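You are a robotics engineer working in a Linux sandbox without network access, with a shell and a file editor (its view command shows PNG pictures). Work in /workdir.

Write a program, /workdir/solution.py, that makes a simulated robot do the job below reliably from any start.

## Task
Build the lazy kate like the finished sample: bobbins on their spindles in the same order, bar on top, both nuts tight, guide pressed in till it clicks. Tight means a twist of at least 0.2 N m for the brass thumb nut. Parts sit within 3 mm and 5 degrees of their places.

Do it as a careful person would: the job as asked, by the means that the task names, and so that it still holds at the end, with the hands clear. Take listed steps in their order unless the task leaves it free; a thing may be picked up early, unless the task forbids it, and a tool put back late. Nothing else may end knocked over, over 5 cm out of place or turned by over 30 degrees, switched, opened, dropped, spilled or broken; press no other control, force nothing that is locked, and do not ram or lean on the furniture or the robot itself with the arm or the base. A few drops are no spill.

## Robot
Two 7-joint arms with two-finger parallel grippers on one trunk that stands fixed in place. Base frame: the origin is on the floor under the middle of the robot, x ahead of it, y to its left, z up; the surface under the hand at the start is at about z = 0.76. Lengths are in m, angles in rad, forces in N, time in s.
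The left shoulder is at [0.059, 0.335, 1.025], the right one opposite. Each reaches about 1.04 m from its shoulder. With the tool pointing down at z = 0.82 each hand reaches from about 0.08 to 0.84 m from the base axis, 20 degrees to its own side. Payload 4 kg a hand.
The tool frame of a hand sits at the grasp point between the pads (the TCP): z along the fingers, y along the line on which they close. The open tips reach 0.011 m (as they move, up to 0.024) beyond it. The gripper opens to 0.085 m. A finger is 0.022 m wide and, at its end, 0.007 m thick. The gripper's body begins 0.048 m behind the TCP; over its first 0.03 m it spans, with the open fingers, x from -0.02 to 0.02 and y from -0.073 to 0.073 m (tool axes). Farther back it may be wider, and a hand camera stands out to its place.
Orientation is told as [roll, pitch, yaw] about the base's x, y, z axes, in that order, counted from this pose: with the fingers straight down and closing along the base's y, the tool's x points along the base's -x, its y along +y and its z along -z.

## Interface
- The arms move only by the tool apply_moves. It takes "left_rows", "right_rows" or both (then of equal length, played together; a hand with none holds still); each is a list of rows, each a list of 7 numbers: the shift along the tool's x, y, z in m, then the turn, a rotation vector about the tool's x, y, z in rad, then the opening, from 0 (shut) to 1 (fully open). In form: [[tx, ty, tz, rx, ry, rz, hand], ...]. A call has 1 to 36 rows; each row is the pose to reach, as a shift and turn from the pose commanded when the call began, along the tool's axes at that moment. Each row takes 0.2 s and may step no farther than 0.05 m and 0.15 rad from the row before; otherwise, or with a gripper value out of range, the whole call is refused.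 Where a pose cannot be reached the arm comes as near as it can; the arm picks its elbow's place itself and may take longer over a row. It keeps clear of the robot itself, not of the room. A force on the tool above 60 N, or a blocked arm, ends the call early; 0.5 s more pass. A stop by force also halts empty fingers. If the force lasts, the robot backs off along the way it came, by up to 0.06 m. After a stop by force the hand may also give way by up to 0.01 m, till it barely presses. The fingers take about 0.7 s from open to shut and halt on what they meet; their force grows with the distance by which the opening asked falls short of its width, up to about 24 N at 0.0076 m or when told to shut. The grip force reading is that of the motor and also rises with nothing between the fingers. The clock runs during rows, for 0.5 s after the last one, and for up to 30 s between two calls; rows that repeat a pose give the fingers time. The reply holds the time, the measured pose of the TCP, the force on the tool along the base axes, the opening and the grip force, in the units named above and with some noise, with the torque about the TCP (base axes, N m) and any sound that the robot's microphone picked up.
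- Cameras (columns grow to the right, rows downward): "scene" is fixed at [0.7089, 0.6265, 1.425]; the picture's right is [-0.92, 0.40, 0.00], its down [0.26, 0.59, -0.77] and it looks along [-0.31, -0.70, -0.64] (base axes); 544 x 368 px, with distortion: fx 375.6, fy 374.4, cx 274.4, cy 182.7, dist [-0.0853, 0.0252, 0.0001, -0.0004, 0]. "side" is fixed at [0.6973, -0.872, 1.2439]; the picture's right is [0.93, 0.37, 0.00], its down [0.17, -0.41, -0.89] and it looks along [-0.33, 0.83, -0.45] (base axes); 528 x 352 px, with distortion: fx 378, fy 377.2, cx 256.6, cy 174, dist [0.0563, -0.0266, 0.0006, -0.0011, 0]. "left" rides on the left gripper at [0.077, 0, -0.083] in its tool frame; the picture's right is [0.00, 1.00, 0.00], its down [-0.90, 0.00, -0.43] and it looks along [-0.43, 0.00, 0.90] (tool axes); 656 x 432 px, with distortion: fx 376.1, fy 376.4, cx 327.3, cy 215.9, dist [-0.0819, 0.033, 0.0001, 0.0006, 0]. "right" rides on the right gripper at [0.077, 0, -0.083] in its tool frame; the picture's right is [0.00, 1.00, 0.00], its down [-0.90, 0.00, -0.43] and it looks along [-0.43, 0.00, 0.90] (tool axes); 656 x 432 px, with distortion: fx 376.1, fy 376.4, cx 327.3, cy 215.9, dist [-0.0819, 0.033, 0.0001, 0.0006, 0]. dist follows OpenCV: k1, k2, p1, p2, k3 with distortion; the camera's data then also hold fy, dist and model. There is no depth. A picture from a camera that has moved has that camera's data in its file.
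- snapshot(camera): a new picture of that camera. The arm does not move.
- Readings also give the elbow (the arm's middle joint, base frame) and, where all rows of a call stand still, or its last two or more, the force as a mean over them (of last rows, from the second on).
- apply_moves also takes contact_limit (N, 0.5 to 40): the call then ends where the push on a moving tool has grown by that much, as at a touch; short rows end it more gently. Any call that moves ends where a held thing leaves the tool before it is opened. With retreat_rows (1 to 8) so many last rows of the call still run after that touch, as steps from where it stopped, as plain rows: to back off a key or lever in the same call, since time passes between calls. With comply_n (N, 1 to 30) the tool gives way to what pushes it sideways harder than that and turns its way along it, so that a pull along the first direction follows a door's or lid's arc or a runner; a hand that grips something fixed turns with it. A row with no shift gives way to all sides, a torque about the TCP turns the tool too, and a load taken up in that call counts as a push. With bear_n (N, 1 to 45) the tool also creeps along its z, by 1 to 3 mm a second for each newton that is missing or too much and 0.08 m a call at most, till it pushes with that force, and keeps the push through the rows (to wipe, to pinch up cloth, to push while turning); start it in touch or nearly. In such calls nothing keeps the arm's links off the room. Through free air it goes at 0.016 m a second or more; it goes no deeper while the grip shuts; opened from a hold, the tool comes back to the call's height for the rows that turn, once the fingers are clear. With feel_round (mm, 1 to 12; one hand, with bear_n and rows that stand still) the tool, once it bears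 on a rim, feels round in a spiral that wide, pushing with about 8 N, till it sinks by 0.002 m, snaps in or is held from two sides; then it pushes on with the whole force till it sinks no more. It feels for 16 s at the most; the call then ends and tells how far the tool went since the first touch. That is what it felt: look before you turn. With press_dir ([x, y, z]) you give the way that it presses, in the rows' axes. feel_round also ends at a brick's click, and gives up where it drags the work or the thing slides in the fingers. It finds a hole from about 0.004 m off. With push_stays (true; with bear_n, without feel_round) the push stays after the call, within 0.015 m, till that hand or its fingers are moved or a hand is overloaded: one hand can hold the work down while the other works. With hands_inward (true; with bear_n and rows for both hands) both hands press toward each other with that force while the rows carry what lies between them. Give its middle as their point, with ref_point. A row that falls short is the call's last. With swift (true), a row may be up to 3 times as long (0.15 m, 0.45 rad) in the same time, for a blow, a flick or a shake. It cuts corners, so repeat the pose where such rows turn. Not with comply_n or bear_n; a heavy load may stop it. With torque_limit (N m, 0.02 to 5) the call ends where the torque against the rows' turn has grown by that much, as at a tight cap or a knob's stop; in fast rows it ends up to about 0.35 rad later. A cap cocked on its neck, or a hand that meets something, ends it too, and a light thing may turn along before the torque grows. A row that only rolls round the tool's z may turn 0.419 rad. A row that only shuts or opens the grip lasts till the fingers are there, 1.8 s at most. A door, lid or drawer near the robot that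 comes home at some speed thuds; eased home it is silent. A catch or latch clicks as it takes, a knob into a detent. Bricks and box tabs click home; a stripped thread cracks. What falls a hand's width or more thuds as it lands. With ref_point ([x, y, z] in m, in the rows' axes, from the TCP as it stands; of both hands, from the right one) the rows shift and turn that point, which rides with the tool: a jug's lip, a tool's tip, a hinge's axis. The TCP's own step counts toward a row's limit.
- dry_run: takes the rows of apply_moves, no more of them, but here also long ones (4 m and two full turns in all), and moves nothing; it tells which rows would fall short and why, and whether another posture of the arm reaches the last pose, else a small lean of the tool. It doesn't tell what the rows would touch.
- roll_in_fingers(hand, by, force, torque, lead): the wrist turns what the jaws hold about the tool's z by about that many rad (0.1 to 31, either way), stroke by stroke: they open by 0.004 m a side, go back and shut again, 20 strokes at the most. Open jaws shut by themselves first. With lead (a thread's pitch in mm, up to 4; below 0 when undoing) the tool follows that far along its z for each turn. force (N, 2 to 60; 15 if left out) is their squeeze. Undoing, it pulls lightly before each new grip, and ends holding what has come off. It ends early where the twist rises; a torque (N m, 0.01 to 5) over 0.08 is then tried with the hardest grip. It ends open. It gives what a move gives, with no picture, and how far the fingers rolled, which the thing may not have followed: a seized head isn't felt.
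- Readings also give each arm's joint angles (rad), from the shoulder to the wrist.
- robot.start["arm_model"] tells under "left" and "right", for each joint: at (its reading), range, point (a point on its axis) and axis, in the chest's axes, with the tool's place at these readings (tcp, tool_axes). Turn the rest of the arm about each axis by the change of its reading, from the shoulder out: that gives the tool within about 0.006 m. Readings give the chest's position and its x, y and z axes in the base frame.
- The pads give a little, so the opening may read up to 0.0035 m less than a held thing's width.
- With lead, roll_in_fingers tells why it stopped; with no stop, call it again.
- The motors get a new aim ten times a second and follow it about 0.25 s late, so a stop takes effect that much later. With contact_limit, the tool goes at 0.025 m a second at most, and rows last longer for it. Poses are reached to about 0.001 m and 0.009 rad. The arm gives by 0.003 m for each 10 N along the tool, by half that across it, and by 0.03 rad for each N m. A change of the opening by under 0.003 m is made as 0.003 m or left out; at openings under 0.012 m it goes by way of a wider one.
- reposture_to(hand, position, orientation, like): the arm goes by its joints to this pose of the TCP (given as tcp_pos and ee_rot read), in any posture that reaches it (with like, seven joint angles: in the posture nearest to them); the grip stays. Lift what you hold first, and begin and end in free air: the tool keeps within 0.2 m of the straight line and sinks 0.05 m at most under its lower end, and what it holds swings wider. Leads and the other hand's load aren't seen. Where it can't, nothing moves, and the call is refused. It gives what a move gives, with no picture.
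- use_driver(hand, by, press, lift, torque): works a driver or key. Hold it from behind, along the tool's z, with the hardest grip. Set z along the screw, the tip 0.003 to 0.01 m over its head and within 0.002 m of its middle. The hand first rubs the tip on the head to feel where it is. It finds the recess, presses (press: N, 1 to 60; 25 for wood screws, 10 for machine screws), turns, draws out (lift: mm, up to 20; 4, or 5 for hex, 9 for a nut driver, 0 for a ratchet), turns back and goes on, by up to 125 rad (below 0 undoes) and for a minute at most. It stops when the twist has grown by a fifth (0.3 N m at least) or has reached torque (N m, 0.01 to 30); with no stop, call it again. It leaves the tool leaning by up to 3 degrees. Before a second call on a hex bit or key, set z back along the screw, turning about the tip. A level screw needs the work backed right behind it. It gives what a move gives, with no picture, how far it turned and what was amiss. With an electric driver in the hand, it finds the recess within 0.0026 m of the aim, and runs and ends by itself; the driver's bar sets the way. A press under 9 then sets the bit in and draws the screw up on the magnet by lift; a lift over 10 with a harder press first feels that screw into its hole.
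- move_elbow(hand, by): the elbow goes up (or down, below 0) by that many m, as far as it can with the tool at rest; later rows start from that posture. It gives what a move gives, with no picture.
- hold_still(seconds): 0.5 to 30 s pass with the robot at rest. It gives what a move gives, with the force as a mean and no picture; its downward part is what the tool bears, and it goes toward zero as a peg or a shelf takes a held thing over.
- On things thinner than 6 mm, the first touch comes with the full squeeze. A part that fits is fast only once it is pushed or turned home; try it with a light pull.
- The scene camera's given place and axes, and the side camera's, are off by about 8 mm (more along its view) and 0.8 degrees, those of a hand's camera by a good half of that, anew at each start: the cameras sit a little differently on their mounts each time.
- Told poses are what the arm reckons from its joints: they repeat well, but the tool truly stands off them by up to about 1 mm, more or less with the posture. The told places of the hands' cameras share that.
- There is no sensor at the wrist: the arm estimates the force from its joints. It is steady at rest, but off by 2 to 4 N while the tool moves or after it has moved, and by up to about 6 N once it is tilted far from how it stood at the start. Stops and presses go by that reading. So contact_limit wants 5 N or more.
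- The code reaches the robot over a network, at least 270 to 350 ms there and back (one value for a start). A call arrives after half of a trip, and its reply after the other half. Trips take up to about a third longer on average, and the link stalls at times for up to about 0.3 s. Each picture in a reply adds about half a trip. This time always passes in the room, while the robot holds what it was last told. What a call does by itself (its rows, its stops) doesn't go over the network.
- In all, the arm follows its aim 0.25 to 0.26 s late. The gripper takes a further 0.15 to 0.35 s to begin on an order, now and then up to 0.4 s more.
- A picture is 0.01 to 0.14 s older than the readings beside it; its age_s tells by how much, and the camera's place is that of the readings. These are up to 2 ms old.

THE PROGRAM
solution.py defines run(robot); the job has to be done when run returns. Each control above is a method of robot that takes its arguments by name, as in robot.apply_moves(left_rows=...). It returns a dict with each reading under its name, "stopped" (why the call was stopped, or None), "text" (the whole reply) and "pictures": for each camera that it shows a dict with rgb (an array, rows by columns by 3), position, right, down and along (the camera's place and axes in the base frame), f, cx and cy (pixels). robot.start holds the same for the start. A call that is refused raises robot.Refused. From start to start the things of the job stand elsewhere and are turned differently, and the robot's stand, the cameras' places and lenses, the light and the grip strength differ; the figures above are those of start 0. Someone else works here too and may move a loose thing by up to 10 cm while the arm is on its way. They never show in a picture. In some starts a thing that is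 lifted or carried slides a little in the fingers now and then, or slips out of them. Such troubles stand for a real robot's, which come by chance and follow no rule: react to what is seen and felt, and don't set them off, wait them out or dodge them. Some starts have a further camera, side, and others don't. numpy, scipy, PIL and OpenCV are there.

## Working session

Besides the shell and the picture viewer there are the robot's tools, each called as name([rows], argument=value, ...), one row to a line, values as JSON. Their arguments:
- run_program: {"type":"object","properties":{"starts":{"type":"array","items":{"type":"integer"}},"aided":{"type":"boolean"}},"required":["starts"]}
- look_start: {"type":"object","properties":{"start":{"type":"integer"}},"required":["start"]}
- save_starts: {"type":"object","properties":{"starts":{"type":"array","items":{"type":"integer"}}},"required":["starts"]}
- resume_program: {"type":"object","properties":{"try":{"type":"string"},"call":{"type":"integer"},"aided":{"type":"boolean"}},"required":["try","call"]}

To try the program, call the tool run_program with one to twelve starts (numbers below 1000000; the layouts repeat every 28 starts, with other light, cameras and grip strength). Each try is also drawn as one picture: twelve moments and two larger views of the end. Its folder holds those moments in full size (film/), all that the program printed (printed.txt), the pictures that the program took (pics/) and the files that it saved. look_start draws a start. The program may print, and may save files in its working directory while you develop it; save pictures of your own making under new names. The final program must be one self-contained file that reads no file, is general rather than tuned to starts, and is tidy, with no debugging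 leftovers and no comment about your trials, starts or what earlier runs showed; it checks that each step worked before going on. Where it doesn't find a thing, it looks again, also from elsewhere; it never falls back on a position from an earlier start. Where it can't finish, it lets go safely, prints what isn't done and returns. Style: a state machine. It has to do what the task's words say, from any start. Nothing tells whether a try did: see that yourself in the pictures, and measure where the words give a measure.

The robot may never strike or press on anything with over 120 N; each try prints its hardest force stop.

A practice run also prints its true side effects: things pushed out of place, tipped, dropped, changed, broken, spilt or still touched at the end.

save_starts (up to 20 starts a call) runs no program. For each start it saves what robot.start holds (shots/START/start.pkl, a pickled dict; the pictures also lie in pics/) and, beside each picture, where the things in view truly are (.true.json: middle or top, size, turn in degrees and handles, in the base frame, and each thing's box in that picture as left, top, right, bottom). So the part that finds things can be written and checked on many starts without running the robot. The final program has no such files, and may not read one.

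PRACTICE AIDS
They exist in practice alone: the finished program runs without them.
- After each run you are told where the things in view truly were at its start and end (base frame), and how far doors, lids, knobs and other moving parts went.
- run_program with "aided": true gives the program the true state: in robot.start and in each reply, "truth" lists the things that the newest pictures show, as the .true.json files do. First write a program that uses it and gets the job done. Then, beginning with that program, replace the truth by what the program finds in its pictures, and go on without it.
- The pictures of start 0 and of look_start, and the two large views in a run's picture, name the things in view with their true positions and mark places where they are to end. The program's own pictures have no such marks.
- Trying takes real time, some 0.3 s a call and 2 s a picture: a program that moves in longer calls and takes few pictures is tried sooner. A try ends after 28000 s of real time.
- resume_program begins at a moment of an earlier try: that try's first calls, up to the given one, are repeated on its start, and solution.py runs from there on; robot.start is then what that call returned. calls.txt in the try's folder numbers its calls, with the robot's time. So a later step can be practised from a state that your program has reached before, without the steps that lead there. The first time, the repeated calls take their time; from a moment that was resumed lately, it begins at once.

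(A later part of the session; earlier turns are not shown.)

run_program(starts=[359,360,361,362,363,364,365,366,367,368,369,370])

```text
start 359: the program ran to its end; ended at 1331 s after 559 calls; force stops 0; side effects: none; picture: runs/037_start359/film.png
truly, at the start (base frame, m): wooden spindle middle [0.695, 0.317, 0.84], turned -87.0 degrees; red bobbin middle [0.508, 0.431, 0.809], turned 55.0 degrees; wooden spindle middle [0.698, 0.267, 0.84], turned -87.0 degrees; yellow bobbin middle [0.654, 0.415, 0.809], turned -40.0 degrees; wooden spindle middle [0.701, 0.217, 0.84], turned -87.0 degrees; blue bobbin middle [0.562, 0.218, 0.809], turned -152.0 degrees; top bar middle [0.515, -0.282, 0.767], turned -94.0 degrees; brass thumb nut middle [0.53, 0.101, 0.768], turned 16.0 degrees; brass thumb nut middle [0.544, 0.008, 0.768], turned -2.0 degrees; white thread guide middle [0.638, 0.147, 0.788], turned -149.0 degrees; finished sample kate middle [0.683, -0.315, 0.854], turned -90.0 degrees; lazy kate base middle [0.663, -0.01, 0.842], turned -90.0 degrees; spindle stand middle [0.699, 0.242, 0.776], turned -87.0 degrees; ball winder crank middle [0.81, -0.42, 0.823], turned to 0.0 degrees (shut 0.0, open 360.0)
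truly, at the end (base frame, m): wooden spindle middle [0.685, -0.079, 0.843], turned -90.0 degrees; red bobbin middle [0.685, 0.058, 0.838], turned 61.0 degrees; wooden spindle middle [0.685, -0.01, 0.843], turned -90.0 degrees; yellow bobbin middle [0.686, -0.01, 0.838], turned -108.0 degrees; wooden spindle middle [0.685, 0.058, 0.843], turned -57.0 degrees; blue bobbin middle [0.684, -0.079, 0.838], turned 135.0 degrees; top bar middle [0.685, -0.011, 0.904], turned -90.0 degrees; brass thumb nut middle [0.685, -0.125, 0.919], turned -8.0 degrees; brass thumb nut middle [0.685, 0.105, 0.919], turned -36.0 degrees; white thread guide middle [0.627, -0.01, 0.801], turned -82.0 degrees; finished sample kate middle [0.683, -0.315, 0.854], turned -90.0 degrees
truly, parts that move: ball winder crank turns from 0 (shut) to 360 (open) degrees: 0 at the start, 0 to 0 on the way, 0 at the end; ball winder chuck turns from 0 (shut) to 360 (open) degrees: 0 at the start, 0 to 0 on the way, 0 at the end
The lazy kate is built
..........

start 360: the program ran to its end; ended at 2116 s after 897 calls; force stops 0; side effects: none; picture: runs/037_start360/film.png
truly, at the start (base frame, m): wooden spindle middle [0.748, 0.33, 0.84], turned -99.0 degrees; red bobbin middle [0.578, 0.19, 0.809], turned 110.0 degrees; wooden spindle middle [0.74, 0.281, 0.84], turned -99.0 degrees; yellow bobbin middle [0.598, 0.277, 0.809], turned 110.0 degrees; wooden spindle middle [0.733, 0.231, 0.84], turned -99.0 degrees; blue bobbin middle [0.738, 0.441, 0.809], turned 47.0 degrees; top bar middle [0.57, -0.275, 0.767], turned -86.0 degrees; brass thumb nut middle [0.598, 0.088, 0.768], turned -55.0 degrees; brass thumb nut middle [0.571, -0.033, 0.768], turned 59.0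 degrees; white thread guide middle [0.761, 0.159, 0.788], turned 106.0 degrees; lazy kate base middle [0.713, -0.01, 0.842], turned -90.0 degrees; finished sample kate middle [0.733, -0.315, 0.854], turned -90.0 degrees
truly, at the end (base frame, m): wooden spindle middle [0.733, -0.079, 0.843], turned -100.0 degrees; red bobbin middle [0.733, 0.058, 0.838], turned 139.0 degrees; wooden spindle middle [0.734, 0.057, 0.843], turned -74.0 degrees; yellow bobbin middle [0.735, -0.011, 0.838], turned 115.0 degrees; wooden spindle middle [0.734, -0.011, 0.843], turned -165.0 degrees; blue bobbin middle [0.734, -0.078, 0.838], turned -20.0 degrees; top bar middle [0.734, -0.011, 0.904], turned -90.0 degrees; brass thumb nut middle [0.735, 0.104, 0.919], turned -63.0 degrees; brass thumb nut middle [0.733, -0.126, 0.919], turned 36.0 degrees; white thread guide middle [0.676, -0.01, 0.801], turned 130.0 degrees; finished sample kate middle [0.733, -0.315, 0.854], turned -90.0 degrees
truly, parts that move: ball winder crank turns from 0 (shut) to 360 (open) degrees: 0 at the start, 0 to 0 on the way, 0 at the end; ball winder chuck turns from 0 (shut) to 360 (open) degrees: 0 at the start, 0 to 0 on the way, 0 at the end
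left nut: the nut slipped out of the fingers
thread guide: the part is not where it was
thread guide: the part is not where it was
thread guide: the part is not where it was
thread guide: the part was not found
thread guide: the part was not found
The lazy kate is built
..........

start 361: the program ran to its end; ended at 1351 s after 578 calls; force stops 0; side effects: none; picture: runs/037_start361/film.png
truly, at the start (base frame, m): wooden spindle middle [0.714, 0.334, 0.84], turned -103.0 degrees; red bobbin middle [0.491, 0.276, 0.809], turned -15.0 degrees; wooden spindle middle [0.703, 0.286, 0.84], turned -103.0 degrees; yellow bobbin middle [0.538, 0.371, 0.809], turned -19.0 degrees; wooden spindle middle [0.692, 0.237, 0.84], turned -103.0 degrees; blue bobbin middle [0.574, 0.17, 0.809], turned 88.0 degrees; top bar middle [0.508, -0.275, 0.767], turned -89.0 degrees; brass thumb nut middle [0.532, -0.072, 0.768], turned -125.0 degrees; brass thumb nut middle [0.571, -0.168, 0.768], turned 76.0 degrees; white thread guide middle [0.618, 0.342, 0.788], turned 11.0 degrees; spindle stand middle [0.697, 0.261, 0.776], turned -103.0 degrees; lazy kate base middle [0.663, -0.01, 0.842], turned -90.0 degrees; finished sample kate middle [0.683, -0.315, 0.854], turned -90.0 degrees
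truly, at the end (base frame, m): wooden spindle middle [0.685, 0.058, 0.843], turned -72.0 degrees; red bobbin middle [0.685, 0.059, 0.838], turned -14.0 degrees; wooden spindle middle [0.685, -0.01, 0.843], turned -167.0 degrees; yellow bobbin middle [0.686, -0.01, 0.838], turned -106.0 degrees; wooden spindle middle [0.685, -0.078, 0.843], turned 167.0 degrees; blue bobbin middle [0.686, -0.078, 0.838], turned 40.0 degrees; top bar middle [0.685, -0.01, 0.904], turned -90.0 degrees; brass thumb nut middle [0.685, -0.125, 0.919], turned -148.0 degrees; brass thumb nut middle [0.685, 0.105, 0.919], turned 52.0 degrees; white thread guide middle [0.627, -0.01, 0.801], turned 14.0 degrees; finished sample kate middle [0.683, -0.315, 0.854], turned -90.0 degrees
truly, parts that move: ball winder crank turns from 0 (shut) to 360 (open) degrees: 0 at the start, 0 to 0 on the way, 0 at the end; ball winder chuck turns from 0 (shut) to 360 (open) degrees: 0 at the start, 0 to 0 on the way, 0 at the end
The lazy kate is built
..........

start 362: the program ran to its end; ended at 2682 s after 1209 calls; force stops 0; side effects: none; picture: runs/037_start362/film.png
truly, at the start (base frame, m): wooden spindle middle [0.69, 0.38, 0.84], turned -75.0 degrees; red bobbin middle [0.603, 0.159, 0.809], turned 103.0 degrees; wooden spindle middle [0.703, 0.331, 0.84], turned -75.0 degrees; yellow bobbin middle [0.583, 0.445, 0.809], turned -75.0 degrees; wooden spindle middle [0.716, 0.283, 0.84], turned -75.0 degrees; blue bobbin middle [0.569, 0.337, 0.809], turned 157.0 degrees; top bar middle [0.58, -0.055, 0.767], turned 85.0 degrees; brass thumb nut middle [0.596, -0.318, 0.768], turned 15.0 degrees; brass thumb nut middle [0.547, -0.269, 0.768], turned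 167.0 degrees; white thread guide middle [0.62, 0.22, 0.788], turned -147.0 degrees; finished sample kate middle [0.733, -0.265, 0.854], turned -90.0 degrees; lazy kate base middle [0.714, 0.04, 0.842], turned -90.0 degrees; spindle stand middle [0.709, 0.307, 0.776], turned -75.0 degrees; ball winder crank middle [0.86, -0.37, 0.823], turned to 0.0 degrees (shut 0.0, open 360.0)
truly, at the end (base frame, m): wooden spindle middle [0.735, 0.107, 0.843], turned 30.0 degrees; red bobbin middle [0.735, 0.107, 0.838], turned 89.0 degrees; wooden spindle middle [0.733, -0.029, 0.843], turned -90.0 degrees; yellow bobbin middle [0.734, 0.038, 0.838], turned -147.0 degrees; wooden spindle middle [0.734, 0.039, 0.843], turned 166.0 degrees; blue bobbin middle [0.732, -0.03, 0.838], turned 75.0 degrees; top bar middle [0.734, 0.039, 0.904], turned 90.0 degrees; brass thumb nut middle [0.733, -0.076, 0.919], turned -13.0 degrees; brass thumb nut middle [0.735, 0.154, 0.919], turned 141.0 degrees; white thread guide middle [0.676, 0.04, 0.801], turned -148.0 degrees; spindle stand middle [0.709, 0.306, 0.776], turned -75.0 degrees
truly, parts that move: ball winder crank turns from 0 (shut) to 360 (open) degrees: 0 at the start, 0 to 0 on the way, 0 at the end; ball winder chuck turns from 0 (shut) to 360 (open) degrees: 0 at the start, 0 to 0 on the way, 0 at the end; ball winder guide arm turns from 0 (shut) to 75 (open) degrees: 0 at the start, 0 to 0 on the way, 0 at the end
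right spindle: the spindle slipped out of the fingers
middle spindle: the spindle slipped out of the fingers
middle spindle: the spindle slipped out of the fingers
middle spindle: the part does not sit in its place
middle spindle: the part does not go on
left spindle: the part cannot be reached
left spindle: the part does not sit in its place
left spindle: the part was not found
middle bobbin: the part is not where it was
The lazy kate is built
..........

start 363: the program ran to its end; ended at 1329 s after 581 calls; force stops 0; side effects: none; picture: runs/037_start363/film.png
truly, at the start (base frame, m): wooden spindle middle [0.705, 0.273, 0.84], turned -84.0 degrees; red bobbin middle [0.585, 0.179, 0.809], turned -105.0 degrees; wooden spindle middle [0.711, 0.224, 0.84], turned -84.0 degrees; yellow bobbin middle [0.604, 0.333, 0.809], turned 34.0 degrees; wooden spindle middle [0.716, 0.174, 0.84], turned -84.0 degrees; blue bobbin middle [0.566, 0.088, 0.809], turned -154.0 degrees; top bar middle [0.572, -0.304, 0.767], turned -94.0 degrees; brass thumb nut middle [0.627, -0.449, 0.768], turned 13.0 degrees; brass thumb nut middle [0.595, -0.115, 0.768], turned 172.0 degrees; white thread guide middle [0.647, 0.135, 0.769], turned 97.0 degrees; spindle stand middle [0.713, 0.199, 0.776], turned -84.0 degrees
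truly, at the end (base frame, m): wooden spindle middle [0.733, -0.127, 0.843], turned -81.0 degrees; red bobbin middle [0.732, 0.009, 0.838], turned -103.0 degrees; wooden spindle middle [0.733, -0.059, 0.843], turned -89.0 degrees; yellow bobbin middle [0.734, -0.059, 0.838], turned -25.0 degrees; wooden spindle middle [0.733, 0.009, 0.843], turned -33.0 degrees; blue bobbin middle [0.734, -0.128, 0.838], turned -140.0 degrees; top bar middle [0.732, -0.059, 0.904], turned -90.0 degrees; brass thumb nut middle [0.732, 0.055, 0.919], turned 35.0 degrees; brass thumb nut middle [0.734, -0.175, 0.919], turned 150.0 degrees; white thread guide middle [0.675, -0.06, 0.801], turned 159.0 degrees; finished sample kate middle [0.733, -0.365, 0.854], turned -90.0 degrees
truly, parts that move: ball winder crank turns from 0 (shut) to 360 (open) degrees: 0 at the start, 0 to 0 on the way, 0 at the end; ball winder chuck turns from 0 (shut) to 360 (open) degrees: 0 at the start, 0 to 0 on the way, 0 at the end; ball winder guide arm turns from 0 (shut) to 75 (open) degrees: 0 at the start, 0 to 0 on the way, 0 at the end
The lazy kate is built
..........

start 364: the program ran to its end; ended at 1409 s after 583 calls; force stops 0; side effects: none; picture: runs/037_start364/film.png
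truly, at the start (base frame, m): wooden spindle middle [0.628, 0.303, 0.84], turned -73.0 degrees; red bobbin middle [0.496, 0.077, 0.809], turned 10.0 degrees; wooden spindle middle [0.642, 0.255, 0.84], turned -73.0 degrees; yellow bobbin middle [0.484, 0.208, 0.809], turned -56.0 degrees; wooden spindle middle [0.657, 0.207, 0.84], turned -73.0 degrees; blue bobbin middle [0.468, 0.305, 0.809], turned -171.0 degrees; top bar middle [0.484, -0.348, 0.767], turned -90.0 degrees; brass thumb nut middle [0.513, -0.178, 0.768], turned -10.0 degrees; brass thumb nut middle [0.462, -0.038, 0.768], turned -155.0 degrees; white thread guide middle [0.564, 0.222, 0.788], turned -47.0 degrees; lazy kate base middle [0.613, -0.06, 0.842], turned -90.0 degrees; finished sample kate middle [0.633, -0.365, 0.854], turned -90.0 degrees
truly, at the end (base frame, m): wooden spindle middle [0.635, -0.128, 0.843], turned -135.0 degrees; red bobbin middle [0.635, 0.008, 0.838], turned 10.0 degrees; wooden spindle middle [0.635, -0.06, 0.843], turned -76.0 degrees; yellow bobbin middle [0.636, -0.061, 0.838], turned -45.0 degrees; wooden spindle middle [0.635, 0.008, 0.843], turned -44.0 degrees; blue bobbin middle [0.634, -0.129, 0.838], turned 45.0 degrees; top bar middle [0.634, -0.061, 0.904], turned -90.0 degrees; brass thumb nut middle [0.635, 0.055, 0.919], turned -33.0 degrees; brass thumb nut middle [0.635, -0.175, 0.919], turned -173.0 degrees; white thread guide middle [0.577, -0.06, 0.801], turned -65.0 degrees; finished sample kate middle [0.633, -0.365, 0.854], turned -90.0 degrees; ball winder crank middle [0.76, -0.47, 0.823], turned to 0.0 degrees (shut 0.0, open 360.0); spindle stand middle [0.649, 0.232, 0.776], turned -73.0 degrees
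truly, parts that move: ball winder crank turns from 0 (shut) to 360 (open) degrees: 0 at the start, 0 to 0 on the way, 0 at the end; ball winder chuck turns from 0 (shut) to 360 (open) degrees: 0 at the start, 0 to 0 on the way, 0 at the end
The lazy kate is built
..........

start 365: the program ran to its end; ended at 1299 s after 587 calls; force stops 0; side effects: none; picture: runs/037_start365/film.png
truly, at the start (base frame, m): wooden spindle middle [0.615, 0.447, 0.84], turned -88.0 degrees; red bobbin middle [0.645, 0.579, 0.809], turned 11.0 degrees; wooden spindle middle [0.617, 0.397, 0.84], turned -88.0 degrees; yellow bobbin middle [0.533, 0.577, 0.809], turned 98.0 degrees; wooden spindle middle [0.619, 0.347, 0.84], turned -88.0 degrees; blue bobbin middle [0.521, 0.25, 0.809], turned 17.0 degrees; top bar middle [0.594, -0.205, 0.767], turned -90.0 degrees; brass thumb nut middle [0.527, 0.161, 0.768], turned 136.0 degrees; brass thumb nut middle [0.523, 0.067, 0.768], turned -166.0 degrees; white thread guide middle [0.651, 0.427, 0.788], turned 151.0 degrees; spindle stand middle [0.618, 0.372, 0.776], turned -88.0 degrees; lazy kate base middle [0.664, 0.09, 0.842], turned -90.0 degrees; finished sample kate middle [0.683, -0.215, 0.854], turned -90.0 degrees
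truly, at the end (base frame, m): wooden spindle middle [0.685, 0.157, 0.843], turned -46.0 degrees; red bobbin middle [0.686, 0.157, 0.838], turned 44.0 degrees; wooden spindle middle [0.684, 0.089, 0.843], turned -148.0 degrees; yellow bobbin middle [0.685, 0.09, 0.838], turned 11.0 degrees; wooden spindle middle [0.683, 0.021, 0.843], turned -151.0 degrees; blue bobbin middle [0.684, 0.021, 0.838], turned 18.0 degrees; top bar middle [0.684, 0.089, 0.904], turned -91.0 degrees; brass thumb nut middle [0.685, 0.204, 0.919], turned 105.0 degrees; brass thumb nut middle [0.682, -0.026, 0.919], turned 168.0 degrees; white thread guide middle [0.626, 0.09, 0.801], turned 150.0 degrees; spindle stand middle [0.618, 0.371, 0.776], turned -88.0 degrees
truly, parts that move: ball winder crank turns from 0 (shut) to 360 (open) degrees: 0 at the start, 0 to 0 on the way, 0 at the end; ball winder chuck turns from 0 (shut) to 360 (open) degrees: 0 at the start, 0 to 0 on the way, 0 at the end; ball winder guide arm turns from 0 (shut) to 75 (open) degrees: 0 at the start, 0 to 0 on the way, 0 at the end
The lazy kate is built
..........

start 366: the program ran to its end; ended at 1429 s after 626 calls; force stops 0; side effects: none; picture: runs/037_start366/film.png
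truly, at the start (base frame, m): wooden spindle middle [0.698, 0.366, 0.84], turned -91.0 degrees; red bobbin middle [0.685, 0.492, 0.809], turned -81.0 degrees; wooden spindle middle [0.697, 0.316, 0.84], turned -91.0 degrees; yellow bobbin middle [0.607, 0.407, 0.809], turned -159.0 degrees; wooden spindle middle [0.695, 0.266, 0.84], turned -91.0 degrees; blue bobbin middle [0.615, 0.303, 0.809], turned 33.0 degrees; top bar middle [0.624, -0.298, 0.767], turned -74.0 degrees; brass thumb nut middle [0.624, 0.076, 0.768], turned -155.0 degrees; brass thumb nut middle [0.665, -0.078, 0.768], turned -176.0 degrees; white thread guide middle [0.617, 0.148, 0.788], turned -87.0 degrees; lazy kate base middle [0.764, 0.04, 0.842], turned -90.0 degrees
truly, at the end (base frame, m): wooden spindle middle [0.784, -0.027, 0.843], turned -89.0 degrees; red bobbin middle [0.782, 0.109, 0.838], turned -158.0 degrees; wooden spindle middle [0.782, 0.109, 0.843], turned -76.0 degrees; yellow bobbin middle [0.784, 0.041, 0.838], turned 162.0 degrees; wooden spindle middle [0.783, 0.041, 0.843], turned -149.0 degrees; blue bobbin middle [0.785, -0.027, 0.838], turned -53.0 degrees; top bar middle [0.784, 0.041, 0.904], turned -89.0 degrees; brass thumb nut middle [0.785, -0.074, 0.919], turned -178.0 degrees; brass thumb nut middle [0.782, 0.156, 0.919], turned 159.0 degrees; white thread guide middle [0.725, 0.04, 0.801], turned -84.0 degrees; spindle stand middle [0.696, 0.292, 0.776], turned -91.0 degrees
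truly, parts that move: ball winder crank turns from 0 (shut) to 360 (open) degrees: 0 at the start, 0 to 0 on the way, 0 at the end; ball winder chuck turns from 0 (shut) to 360 (open) degrees: 0 at the start, 0 to 0 on the way, 0 at the end; ball winder guide arm turns from 0 (shut) to 75 (open) degrees: 0 at the start, 0 to 0 on the way, 0 at the end
The lazy kate is built
..........

start 367: the program ran to its end; ended at 1360 s after 569 calls; force stops 0; side effects: none; picture: runs/037_start367/film.png
truly, at the start (base frame, m): wooden spindle middle [0.657, 0.324, 0.84], turned -93.0 degrees; red bobbin middle [0.572, 0.184, 0.809], turned -4.0 degrees; wooden spindle middle [0.654, 0.274, 0.84], turned -93.0 degrees; yellow bobbin middle [0.609, 0.443, 0.809], turned 130.0 degrees; wooden spindle middle [0.651, 0.224, 0.84], turned -93.0 degrees; blue bobbin middle [0.564, 0.281, 0.809], turned -42.0 degrees; top bar middle [0.574, -0.301, 0.767], turned -81.0 degrees; brass thumb nut middle [0.604, -0.044, 0.768], turned 14.0 degrees; brass thumb nut middle [0.6, -0.108, 0.768], turned 43.0 degrees; white thread guide middle [0.721, 0.399, 0.788], turned 124.0 degrees; lazy kate base middle [0.713, -0.01, 0.842], turned -90.0 degrees
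truly, at the end (base frame, m): wooden spindle middle [0.733, -0.079, 0.843], turned -94.0 degrees; red bobbin middle [0.734, 0.058, 0.838], turned -53.0 degrees; wooden spindle middle [0.734, -0.01, 0.843], turned -90.0 degrees; yellow bobbin middle [0.733, -0.011, 0.838], turned 54.0 degrees; wooden spindle middle [0.734, 0.058, 0.843], turned -60.0 degrees; blue bobbin middle [0.733, -0.079, 0.838], turned -40.0 degrees; top bar middle [0.733, -0.011, 0.904], turned -90.0 degrees; brass thumb nut middle [0.734, 0.105, 0.919], turned -15.0 degrees; brass thumb nut middle [0.733, -0.125, 0.919], turned 21.0 degrees; white thread guide middle [0.676, -0.01, 0.801], turned 126.0 degrees; spindle stand middle [0.652, 0.248, 0.776], turned -93.0 degrees; finished sample kate middle [0.733, -0.315, 0.854], turned -90.0 degrees
truly, parts that move: ball winder crank turns from 0 (shut) to 360 (open) degrees: 0 at the start, 0 to 0 on the way, 0 at the end; ball winder chuck turns from 0 (shut) to 360 (open) degrees: 0 at the start, 0 to 0 on the way, 0 at the end
The lazy kate is built
..........

start 368: the program ran to its end; ended at 1594 s after 733 calls; force stops 0; side effects: none; picture: runs/037_start368/film.png
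truly, at the start (base frame, m): wooden spindle middle [0.639, 0.293, 0.84], turned -95.0 degrees; red bobbin middle [0.466, 0.095, 0.809], turned -68.0 degrees; wooden spindle middle [0.635, 0.243, 0.84], turned -95.0 degrees; yellow bobbin middle [0.443, 0.304, 0.809], turned -64.0 degrees; wooden spindle middle [0.631, 0.193, 0.84], turned -95.0 degrees; blue bobbin middle [0.523, 0.224, 0.809], turned -86.0 degrees; top bar middle [0.486, -0.373, 0.767], turned 74.0 degrees; brass thumb nut middle [0.509, -0.114, 0.768], turned -127.0 degrees; brass thumb nut middle [0.516, -0.205, 0.768], turned -56.0 degrees; white thread guide middle [0.663, 0.213, 0.804], turned 89.0 degrees; lazy kate base middle [0.613, -0.06, 0.842], turned -90.0 degrees; spindle stand middle [0.633, 0.218, 0.776], turned -95.0 degrees; finished sample kate middle [0.633, -0.365, 0.854], turned -90.0 degrees; ball winder core middle [0.84, -0.03, 0.807], turned -90.0 degrees; ball winder crank middle [0.76, -0.47, 0.823], turned to 0.0 degrees (shut 0.0, open 360.0)
truly, at the end (base frame, m): wooden spindle middle [0.635, -0.128, 0.843], turned -91.0 degrees; red bobbin middle [0.634, 0.007, 0.838], turned -52.0 degrees; wooden spindle middle [0.635, 0.008, 0.843], turned -63.0 degrees; yellow bobbin middle [0.635, -0.059, 0.838], turned -67.0 degrees; wooden spindle middle [0.635, -0.06, 0.843], turned -85.0 degrees; blue bobbin middle [0.635, -0.129, 0.838], turned -88.0 degrees; top bar middle [0.635, -0.061, 0.904], turned 90.0 degrees; brass thumb nut middle [0.565, -0.137, 0.797], turned -114.0 degrees; brass thumb nut middle [0.635, -0.175, 0.919], turned -78.0 degrees; white thread guide middle [0.707, 0.209, 0.77], turned 85.0 degrees; finished sample kate middle [0.633, -0.365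, 0.854], turned -90.0 degrees; ball winder crank middle [0.76, -0.47, 0.823], turned to 0.0 degrees (shut 0.0, open 360.0); spindle stand middle [0.633, 0.219, 0.776], turned -95.0 degrees
truly, parts that move: ball winder crank turns from 0 (shut) to 360 (open) degrees: 0 at the start, 0 to 0 on the way, 0 at the end; ball winder chuck turns from 0 (shut) to 360 (open) degrees: 0 at the start, 0 to 0 on the way, 0 at the end; ball winder guide arm turns from 0 (shut) to 75 (open) degrees: 0 at the start, 0 to 0 on the way, 0 at the end
right nut: the nut slipped out of the fingers
left nut: the part was not found
left nut: the part was not found
left nut: the part was not found
left nut: the part was not found
left nut: the part was not found
left nut: the part was not found
Not done: left nut, thread guide
..........

start 369: the program ran to its end; ended at 1348 s after 568 calls; force stops 0; side effects: none; picture: runs/037_start369/film.png
truly, at the start (base frame, m): wooden spindle middle [0.645, 0.367, 0.84], turned -69.0 degrees; red bobbin middle [0.539, 0.188, 0.809], turned 43.0 degrees; wooden spindle middle [0.662, 0.321, 0.84], turned -69.0 degrees; yellow bobbin middle [0.53, 0.361, 0.809], turned 62.0 degrees; wooden spindle middle [0.68, 0.274, 0.84], turned -69.0 degrees; blue bobbin middle [0.629, 0.449, 0.809], turned -146.0 degrees; top bar middle [0.566, -0.224, 0.767], turned -90.0 degrees; brass thumb nut middle [0.558, 0.015, 0.768], turned -63.0 degrees; brass thumb nut middle [0.502, -0.005, 0.768], turned -72.0 degrees; white thread guide middle [0.494, 0.452, 0.788], turned 172.0 degrees; finished sample kate middle [0.683, -0.265, 0.854], turned -90.0 degrees; spindle stand middle [0.671, 0.297, 0.776], turned -69.0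 degrees; lazy kate base middle [0.664, 0.04, 0.842], turned -90.0 degrees; ball winder crank middle [0.81, -0.37, 0.823], turned to 0.0 degrees (shut 0.0, open 360.0)
truly, at the end (base frame, m): wooden spindle middle [0.683, -0.029, 0.843], turned -84.0 degrees; red bobbin middle [0.684, 0.108, 0.838], turned 65.0 degrees; wooden spindle middle [0.684, 0.039, 0.843], turned -76.0 degrees; yellow bobbin middle [0.685, 0.039, 0.838], turned 30.0 degrees; wooden spindle middle [0.685, 0.107, 0.843], turned -47.0 degrees; blue bobbin middle [0.683, -0.03, 0.838], turned 123.0 degrees; top bar middle [0.684, 0.039, 0.904], turned -91.0 degrees; brass thumb nut middle [0.686, 0.154, 0.919], turned -90.0 degrees; brass thumb nut middle [0.683, -0.076, 0.919], turned -98.0 degrees; white thread guide middle [0.626, 0.04, 0.801], turned -175.0 degrees; spindle stand middle [0.67, 0.295, 0.776], turned -69.0 degrees; finished sample kate middle [0.683, -0.265, 0.854], turned -90.0 degrees
truly, parts that move: ball winder crank turns from 0 (shut) to 360 (open) degrees: 0 at the start, 0 to 0 on the way, 0 at the end; ball winder chuck turns from 0 (shut) to 360 (open) degrees: 0 at the start, 0 to 0 on the way, 0 at the end
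The lazy kate is built
..........

start 370: the program ran to its end; ended at 1343 s after 585 calls; force stops 0; side effects: none; picture: runs/037_start370/film.png
truly, at the start (base frame, m): wooden spindle middle [0.702, 0.329, 0.84], turned -98.0 degrees; red bobbin middle [0.594, 0.303, 0.809], turned -106.0 degrees; wooden spindle middle [0.696, 0.279, 0.84], turned -98.0 degrees; yellow bobbin middle [0.683, 0.46, 0.809], turned 145.0 degrees; wooden spindle middle [0.689, 0.23, 0.84], turned -98.0 degrees; blue bobbin middle [0.535, 0.406, 0.809], turned 71.0 degrees; top bar middle [0.519, -0.287, 0.767], turned -87.0 degrees; brass thumb nut middle [0.572, -0.174, 0.768], turned -112.0 degrees; brass thumb nut middle [0.583, -0.403, 0.768], turned 148.0 degrees; white thread guide middle [0.608, 0.18, 0.788], turned -133.0 degrees; spindle stand middle [0.692, 0.254, 0.776], turned -98.0 degrees; finished sample kate middle [0.684, -0.315, 0.854], turned -90.0 degrees; lazy kate base middle [0.664, -0.01, 0.842], turned -90.0 degrees
truly, at the end (base frame, m): wooden spindle middle [0.685, 0.058, 0.843], turned -68.0 degrees; red bobbin middle [0.685, 0.059, 0.838], turned -77.0 degrees; wooden spindle middle [0.685, -0.01, 0.843], turned -165.0 degrees; yellow bobbin middle [0.685, -0.011, 0.838], turned 70.0 degrees; wooden spindle middle [0.685, -0.078, 0.843], turned 167.0 degrees; blue bobbin middle [0.684, -0.079, 0.838], turned 53.0 degrees; top bar middle [0.685, -0.011, 0.904], turned -90.0 degrees; brass thumb nut middle [0.685, 0.105, 0.919], turned -140.0 degrees; brass thumb nut middle [0.685, -0.125, 0.919], turned 110.0 degrees; white thread guide middle [0.627, -0.01, 0.801], turned -136.0 degrees; finished sample kate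 middle [0.684, -0.315, 0.854], turned -90.0 degrees
truly, parts that move: ball winder crank turns from 0 (shut) to 360 (open) degrees: 0 at the start, 0 to 0 on the way, 0 at the end; ball winder chuck turns from 0 (shut) to 360 (open) degrees: 0 at the start, 0 to 0 on the way, 0 at the end; ball winder guide arm turns from 0 (shut) to 75 (open) degrees: 0 at the start, 0 to 0 on the way, 0 at the end
The lazy kate is built
..........
```

```bash
cd /workdir; cp solution.py tmp/solution_037.py; cat dev/p5_plan.py
```

```text
# ---------------------------------------------------------------- planning

Plan = namedtuple("Plan", "arm part part_pose opening grasp goal purpose")
GRIP_WIDTH = {"spindle": 0.010, "bobbin": 0.052, "bar": 0.026, "nut": 0.0265, "guide": 0.019}
PINCHES = {"spindle": (0.044, 0.02, 0.062, 0.0), "bobbin": (0.027, 0.0), "nut": (0.002,),
           "guide": (0.014, 0.022, -0.009)}
SHALLOW, DEEP = 0.005, 0.018
ENTRY = {"spindle": 0.020, "bobbin": 0.128, "bar": 0.027, "nut": 0.007, "guide": 0.016}
HOVER, SLIDE = 0.007, 0.024
APPROACH, DRAG = 0.07, 0.045
STROKE_STEP = 0.14
ALL_ROUND = np.arange(-np.pi, np.pi, np.pi / 12)
CELL, CORNER = 0.004, np.array([0.0, -1.0])


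@functools.lru_cache(maxsize=64)
def gripper_points(width):
    shape = gripper_shape(width)
    return np.vstack([solid.surface(0.014 if i < 6 else 0.007) for i, solid in enumerate(shape)])


def clearance(points, poses, things, enough=0.04):
    """Least distance between the things and points that ride with each of the poses."""
    cloud = np.vstack([to_world(pose, points) for pose in poses])
    least = enough
    for thing in things:
        near = cloud[norm(cloud - thing.pose.p) < thing.radius + least]
        if len(near):
            least = min(least, thing.distance(near).min())
    return least


def crowding(gap):
    return np.inf if gap < 0.0005 else 2.5 * np.exp(-gap / 0.005)


def by_cost(options):
    return sorted(options, key=lambda option: option[0])


def ranked(options, complete):
    """Completes (cost, option) pairs that come cheapest first, which adds to their cost, and gives them in order."""
    done = []
    for cost, option in itertools.chain(options, [(np.inf, None)]):
        while done and done[0][0] < cost:
            yield done.pop(0)
        if cost == np.inf:
            return
        further_cost, completed = complete(option)
        done = by_cost([*done, (cost + further_cost, completed)])


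def cheapest(options, further_cost):
    """Of (cost, option) pairs the one whose cost is least once its further cost is added."""
    return next(ranked(by_cost(options), lambda option: (further_cost(option), option)), (np.inf, None))


def long_axis(kind, pose):
    return pose.R[:, 1 if kind == "bar" else 2]


def grasp_styles(part):
    """Ways to take the part, with their costs: its pose as counted, the pinched point, how deep, and tool axes."""
    kind, pose = part.kind, part.pose
    ends = [pose] if kind in ("guide", "nut") else [pose, Pose(pose.p, pose.R @ TURNED_OVER)]
    pose = max(ends, key=lambda end: end.R[2, 2])
    if kind == "bar":
        lines = (pose.R[:, 0], -pose.R[:, 0]) if is_upright(pose) else ()
        for jaws, along, side, tilt in itertools.product(lines, (0.0, 0.034, 0.06, 0.09, 0.118), (1, -1),
                                                         (0.3, 0.55, 0.75, 0.95)):
            pinch = to_world(pose, [0.0, side * along, 0.0])
            yield 12 * along + 1.5 * (tilt - 0.3), (pose, pinch, SHALLOW, [jaw_axes(jaws, tilt)])
    elif is_upright(pose):
        depth, best_tilt = (SHALLOW, 0.35) if kind == "nut" else (DEEP, 0.5)
        for tilt in (0.2, 0.35, 0.5, 0.62, 0.78, 0.95):
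            all_round = [tool_axes(azimuth, tilt) for azimuth in ALL_ROUND]
            yield 2.5 * abs(tilt - best_tilt), (pose, to_world(pose, PINCHES[kind][0] * UP), depth, all_round)
    else:
        rolls = (0.0, 0.3, -0.3, 0.55, -0.55) if kind == "bobbin" else (0.0, 0.2, -0.2)
        for pose, sign, roll in itertools.product(ends, (1, -1), rolls):
            jaws = turn(roll * pose.R[:, 2]) @ unit(np.cross(sign * pose.R[:, 2], UP))
            depth = DEEP if kind == "bobbin" and roll == 0 else SHALLOW
            for height, tilt in itertools.product(PINCHES[kind], (-0.9, -0.7, -0.5, -0.3, 0.0, 0.3, 0.6, 0.9)):
                cost = 20 * abs(height - PINCHES[kind][0]) + abs(tilt + 0.5) + 3 * abs(roll)
                yield cost, (pose, to_world(pose, height * UP), depth, [jaw_axes(jaws, tilt)])


def grasp_pose(pinch, depth, R, width, floor):
    """Tool pose with the pinched point that deep between the pads, or less, to keep the fingertips off the floor."""
    tip = finger_reach(width)
    tool = Pose(pinch - R @ [-0.009 * R[2, 0] * (depth == SHALLOW), 0.0, tip - depth], R)
    lowest = tool.p[2] + tip * R[2, 2] - 0.011 * abs(R[2, 0]) - (width / 2 + 0.0075) * abs(R[2, 1])
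    return drawn_up(tool, max(0.0, floor + min(0.003, 0.15 * width) - lowest) / norm(R[:2, 1]))


def seated_poses(kind, in_hand, seat):
    """(cost, tool pose) for each way that the held part may be turned on its seat; the bar may lean a little."""
    if kind != "bar":
        return [(0.0, compose(turned_about(seat, seat.p, spin * UP), inverse(in_hand))) for spin in ALL_ROUND]
    underside = seat.p - 0.007 * UP
    return [(40 * abs(lean), turned_about(compose(turned_about(seat, seat.p, spin * UP), inverse(in_hand)),
                                          underside, lean * seat.R[:, 1]))
            for spin in (0.0, np.pi) for lean in (0.0, 0.025, -0.025, 0.05, -0.05, 0.075, -0.075)]


def release_opening(kind):
    return GRIP_WIDTH[kind] + (0.007 if kind == "bobbin" else 0.012)


def release_rise(kind, seated, things):
    """How far short of its seat the part is let go, for the fingers to stay clear, and their clearance."""
    points = gripper_points(release_opening(kind))
    gap = -1.0
    for rise in (0.0, 0.015, 0.03, 0.045) if kind == "bobbin" else (0.0,):
        gap = clearance(points, [shifted(seated, z * UP) for z in rise + np.arange(0, 0.08, 0.015)], things)
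        if gap > 0.003:
            break
    return rise, gap


def plan_seating(arm, kind, in_hand, seat, things, present=None):
    """The cost and the best tool pose at the seat for a part held like this, with little turn from the present."""
    def first_cost(seated):
        change = norm(turn_of(seated.R @ present.R.T)) if present else 0.0
        return arm.strain(seated) + arm.strain(shifted(seated, (ENTRY[kind] + HOVER) * UP)) + 0.5 * (change > 0.15)

    def further_cost(seated):
        rise, gap = release_rise(kind, seated, things)
        lowest = to_world(seated, gripper_points(release_opening(kind)))[:, 2].min() + rise
        return 30 * rise + crowding(gap) + (np.inf if lowest < TABLE + (0.002 if present else 0.009) else 0.0)

    return cheapest([(cost + first_cost(seated), seated) for cost, seated in seated_poses(kind, in_hand, seat)],
                    further_cost)


def plan_grasps(arms, part, others, most=np.inf):
    """Ways to take the part, as plans without a goal, with their costs, the easiest first."""
    def crowding_at(plan):
        points = gripper_points(plan.opening)
        if to_world(plan.grasp, points)[:, 2].min() < TABLE:
            return np.inf
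        way = [drawn_up(plan.grasp, z) for z in np.linspace(0, APPROACH, 6)]
        return crowding(clearance(points, way, others) - part.room_wanted)

    def best_of(style):
        arm, part_pose, pinch, depth, tool_turns = style
        options = []
        for R in tool_turns:
            grasp = grasp_pose(pinch, depth, R, width, floor)
            if (R[2, 1] ** 2 < 0.01) or to_local(grasp, pinch)[2] < finger_reach(width) - 0.002:
                strain = arm.strain(grasp) + arm.strain(drawn_up(grasp, APPROACH))
                options += [(strain + extra, Plan(arm, part, part_pose, width + margin, grasp, None, "seat"))
                            for margin, extra in ((0.02, 0.0), (0.009, 0.5))]
        return cheapest(options, crowding_at)

    floor, width = lowest_point(part), GRIP_WIDTH[part.kind]
    return ranked(by_cost((cost, (arm, *style)) for cost, style in grasp_styles(part) for arm in arms if cost < most),
                  best_of)


def plan_transfers(arms, part, seat, others, most=np.inf):
    """Ways to take the part from where it is to the seat, with their costs, the easiest first."""
    def with_seating(plan):
        cost, seated = plan_seating(plan.arm, part.kind, compose(inverse(plan.grasp), plan.part_pose), seat, others)
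        return cost, plan._replace(goal=seated)

    return ranked(plan_grasps(arms, part, others, most), with_seating)


def resting_turns(plan):
    """Turns of the hand after which the part can be let go on the table."""
    kind, jaws = plan.part.kind, plan.grasp.R[:, 1]
    level = turn_onto(jaws, jaws * [1, 1, 0])
    axis, jaws = level @ long_axis(kind, plan.part_pose), level @ jaws
    restings = {"bobbin": (0.0, 1.0, 0.5, -0.5), "nut": (0.0, 1.0, 0.5)}.get(kind, (0.0, 1.0))
    tips = wrap(np.arctan2(axis[2], axis @ np.cross(jaws, UP)) - np.pi * np.array(restings))
    return [turn(tip * jaws) @ level for tip in tips if abs(tip) < 1.8]


def plan_layings(arms, part, others, spots, edge):
    """Ways to set the part down on one of the spots, each in another pose, with their costs, the easiest first."""
    def with_room(option):
        plan, laid = option
        key = np.append(laid.p, 0.1 * long_axis(part.kind, laid))
        points, load = gripper_points(plan.opening), part.at(laid).surface(0.01)
        if any(norm(key - other) < 0.03 for other in taken) or load[:, 0].min() < edge + 0.025:
            return np.inf, None
        gap = min(clearance(points, [plan.goal], others), clearance(load, [HERE], others))
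        if gap < 0.008:
            return np.inf, None
        taken.append(key)
        return crowding(gap - 0.005), option

    options, taken = [], []
    for cost, plan in itertools.islice(plan_grasps(arms, part, others), 16):
        for R in resting_turns(plan):
            middle = (TABLE - lowest_point(part.at(Pose(np.zeros(3), R @ plan.part_pose.R)))) * UP
            tool = Pose(middle + R @ (plan.grasp.p - plan.part_pose.p), R @ plan.grasp.R)
            drop = max(0.0, TABLE + 0.001 - to_world(tool, gripper_points(plan.opening))[:, 2].min())
            for spin, spot in itertools.product(ALL_ROUND[::2], spots) if drop < 0.007 else ():
                place = Pose(at_height(spot, 0.0), turn(spin * UP))
                goal = compose(place, shifted(tool, drop * UP))
                laid = compose(place, Pose(middle, R @ plan.part_pose.R))
                effort = 2 * norm(spot - part.pose.p) + 0.3 * abs(spin) + 100 * drop + 2 * (not is_upright(laid))
                options.append((cost + effort + plan.arm.strain(goal), (plan._replace(goal=goal, purpose="lay"), laid)))
    return ranked(by_cost(options), with_room)


def plan_detours(arms, part, seat, others, spots, edge):
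    """Ways to set the part down such that it can be taken to the seat from there, the easiest first."""
    def with_onward(option):
        plan, laid = option
        return next(plan_transfers(arms, part.at(laid), seat, others, 0.7), (np.inf,))[0], plan

    return ranked(itertools.islice(plan_layings(arms, part, others, spots, edge), 24), with_onward)


def touching(point, azimuth, tilt):
    """Tool pose with the lower edge of the shut fingertips on the point."""
    R = tool_axes(azimuth, tilt)
    return Pose(point - R @ [-0.011, 0.0, finger_reach(0.0)], R)


def plan_drags(arms, part, others, edge):
    """Ways to draw the part into the open with shut fingertips on its top, with their costs, the easiest first."""
    def with_room(plan):
        way = between(plan.grasp, plan.goal, 0.012, 1.0) + [drawn_up(plan.grasp, z) for z in (0.0, 0.02, 0.04, 0.07)]
        wrist = points[points[:, 2] < -0.1]
        return crowding(min(clearance(points, way, others), clearance(wrist, way, others) - 0.015)), plan

    points, load, axis, options = gripper_points(0.0), part.surface(0.005), long_axis(part.kind, part.pose), []
    top = load[load[:, 2] > load[:, 2].max() - 0.002].mean(0)
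    fixed = [thing for thing in others if thing.kind != "nut"]
    for way in map(heading, ALL_ROUND):
        gaps = [clearance(load + share * DRAG * way, [HERE], fixed, 0.03) for share in (0.3, 0.6, 1.0)]
        if min(gaps) < -0.002 or load[:, 0].min() + DRAG * way[0] < edge + 0.03:
            continue
        along = abs(axis @ way)
        cost = 100 * (0.03 - gaps[-1]) + (10 * along if part.kind == "bar" else 1 - along)
        cost += 3 * way[0] * (top[0] > edge + TABLE_AHEAD + 0.08)
        for arm, azimuth, tilt in itertools.product(arms, ALL_ROUND, (0.1, 0.35, 0.6, 0.85)):
            start = touching(top + (-0.008 if part.kind == "nut" else 0.003) * way, azimuth, tilt)
            plan = Plan(arm, part, part.pose, 0.0, start, shifted(start, DRAG * way), "drag")
            options.append((cost + tilt + arm.strain(plan.grasp) + arm.strain(plan.goal), plan))
    return ranked(by_cost(options), with_room)


def plan_stroke(arm, nut, things):
    """The longest run of tool poses, clockwise round the nut, in which the hand can turn it."""
    points, floor = gripper_points(release_opening("nut")), lowest_point(nut)
    pinch, ahead, best = nut.pose.p + PINCHES["nut"][0] * UP, bearing(nut.pose.p - arm.shoulder), []
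    for tilt in (0.25, 0.35, 0.45, 0.55):
        poses = [grasp_pose(pinch, SHALLOW, tool_axes(ahead + aside, tilt), GRIP_WIDTH["nut"], floor)
                 for aside in np.arange(1.4, -1.41, -STROKE_STEP)]
        free = [arm.strain(shifted(pose, 0.04 * UP)) < 1.0 and clearance(points, [pose], things) > 0.0015
                for pose in poses]
        for is_free, group in itertools.groupby(zip(free, poses), key=lambda pair: pair[0]):
            stroke = [pose for _, pose in group]
            if is_free and len(stroke) > len(best) + 1:
                best = stroke
    return best


def by_way_of(arm, start, goal):
    """The two poses, with one between them where the hand would otherwise roll round the wrong way."""
    if abs(arm.wrist_angles(start)[1] - arm.wrist_angles(goal)[1]) < 2.4:
        return [start, goal]
    middle = (start.p + goal.p) / 2
    return [start, Pose(middle, tool_axes(bearing(middle - arm.shoulder), 0.6)), goal]


def cells(points):
    return tuple(np.moveaxis(np.clip((points[..., :2] - CORNER) / CELL, 0, 499).astype(int), -1, 0))


def relief(things):
    """Map of the heights to clear, with room for a part that slides in the fingers and more round the tippy guide."""
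    heights = np.full((500, 500), TABLE + 0.014, np.float32)
    for thing in things:
        points = thing.pose.p + (thing.surface(CELL) - thing.pose.p) * (2.0 if thing.kind == "guide" else 1.0)
        np.maximum.at(heights, cells(points), points[:, 2] + SLIDE)
    return cv2.dilate(heights, cv2.getStructuringElement(cv2.MORPH_ELLIPSE, (9, 9)))


def plan_carry(arm, goal, things, edge):
    """Poses that take the held part to the goal low over the table and away from its edge; none if there are none."""
    start, heights, load = arm.aim, relief(things), arm.held.surface(0.007)
    keys = Rotation.from_matrix([pose.R for pose in by_way_of(arm, start, goal)])
    length = 1.25 * norm((goal.p - start.p)[:2]) + 0.03
    shares = np.linspace(0, 1, 3 + int(max(length / 0.016, (keys[1:] * keys[:-1].inv()).magnitude().sum() / 0.1)))
    turns = Slerp(np.linspace(0, 1, len(keys)), keys)(shares).as_matrix()
    cloud = np.vstack([load, gripper_points(round(arm.width, 3))[::2]]) @ turns.swapaxes(1, 2)
    hang = cloud[:, :len(load), 2].min(1)
    farthest = max(start.p[0], goal.p[0]) + 0.001
    options = []
    for via in [goal.p[:2], *itertools.product(np.arange(farthest, edge + 0.03, -0.03), np.arange(-0.6, 0.7, 0.04))]:
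        corners = np.array([start.p[:2], via, goal.p[:2]])
        way = np.append(0.0, np.cumsum(norm(np.diff(corners, axis=0)) + 1e-6))
        if way[-1] < length + 0.05:
            track = np.column_stack([np.interp(shares * way[-1], way, corners[:, i]) for i in range(2)])
            needed = (heights[cells(track[:, None] + cloud[..., :2])] - cloud[..., 2]).max(1)
            z = np.maximum.accumulate(np.maximum(np.maximum(needed, np.append(needed[1:], 0.0)), start.p[2]))
            risk = (0.02 + np.minimum(z + hang - TABLE, 0.12)) * np.interp(track[:, 0] - edge, (0.03, 0.12), (2.5, 1))
            places = np.column_stack([track, z])
            options.append((risk @ norm(np.diff([start.p, *places], axis=0)), list(map(Pose, places, turns))))
    poses = cheapest(options, lambda poses: 0.0005 * max(map(arm.strain, poses[::3])))[1]
    return along_route([start, poses[0], *poses, goal], 0.02, 0.12) if poses else []


def plan_route(arm, goal, things, opening):
    """Poses that lead up, across and down to the goal, as low as leaves room to spare; none if there is no way."""
    start = arm.aim
    points = gripper_points(round(opening, 3))
    if arm.held:
        points = np.vstack([points, arm.held.surface(0.007)])
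    at_ends = min(clearance(points, [pose], things, 0.012) for pose in (start, goal)) - 0.002
    margin = np.clip(min(min(FARTHEST - reach, reach - NEAREST)
                         for reach in (norm(arm.to_wrist(pose)) for pose in (start, goal))), 0.0, 0.02)
    best = -np.inf, None
    for z in np.arange(max(start.p[2], goal.p[2]), 1.22, 0.02):
        tops = [arm.within_reach(Pose(at_height(pose.p, z), pose.R), margin) for pose in by_way_of(arm, start, goal)]
        legs = [[arm.within_reach(pose, margin) for pose in along_route(leg, 0.016, 0.06)]
                for leg in ([start, tops[0]], tops, [tops[-1], goal])]
        spare = min(clearance(points, legs[1], things) - 0.022, clearance(points, legs[0] + legs[2], things) - at_ends)
        if spare > best[0]:
            best = spare, legs
        if spare >= 0:
            break
    return [pose for leg in best[1] for pose in leg[::-2][::-1]] if best[0] > -0.018 else []
```

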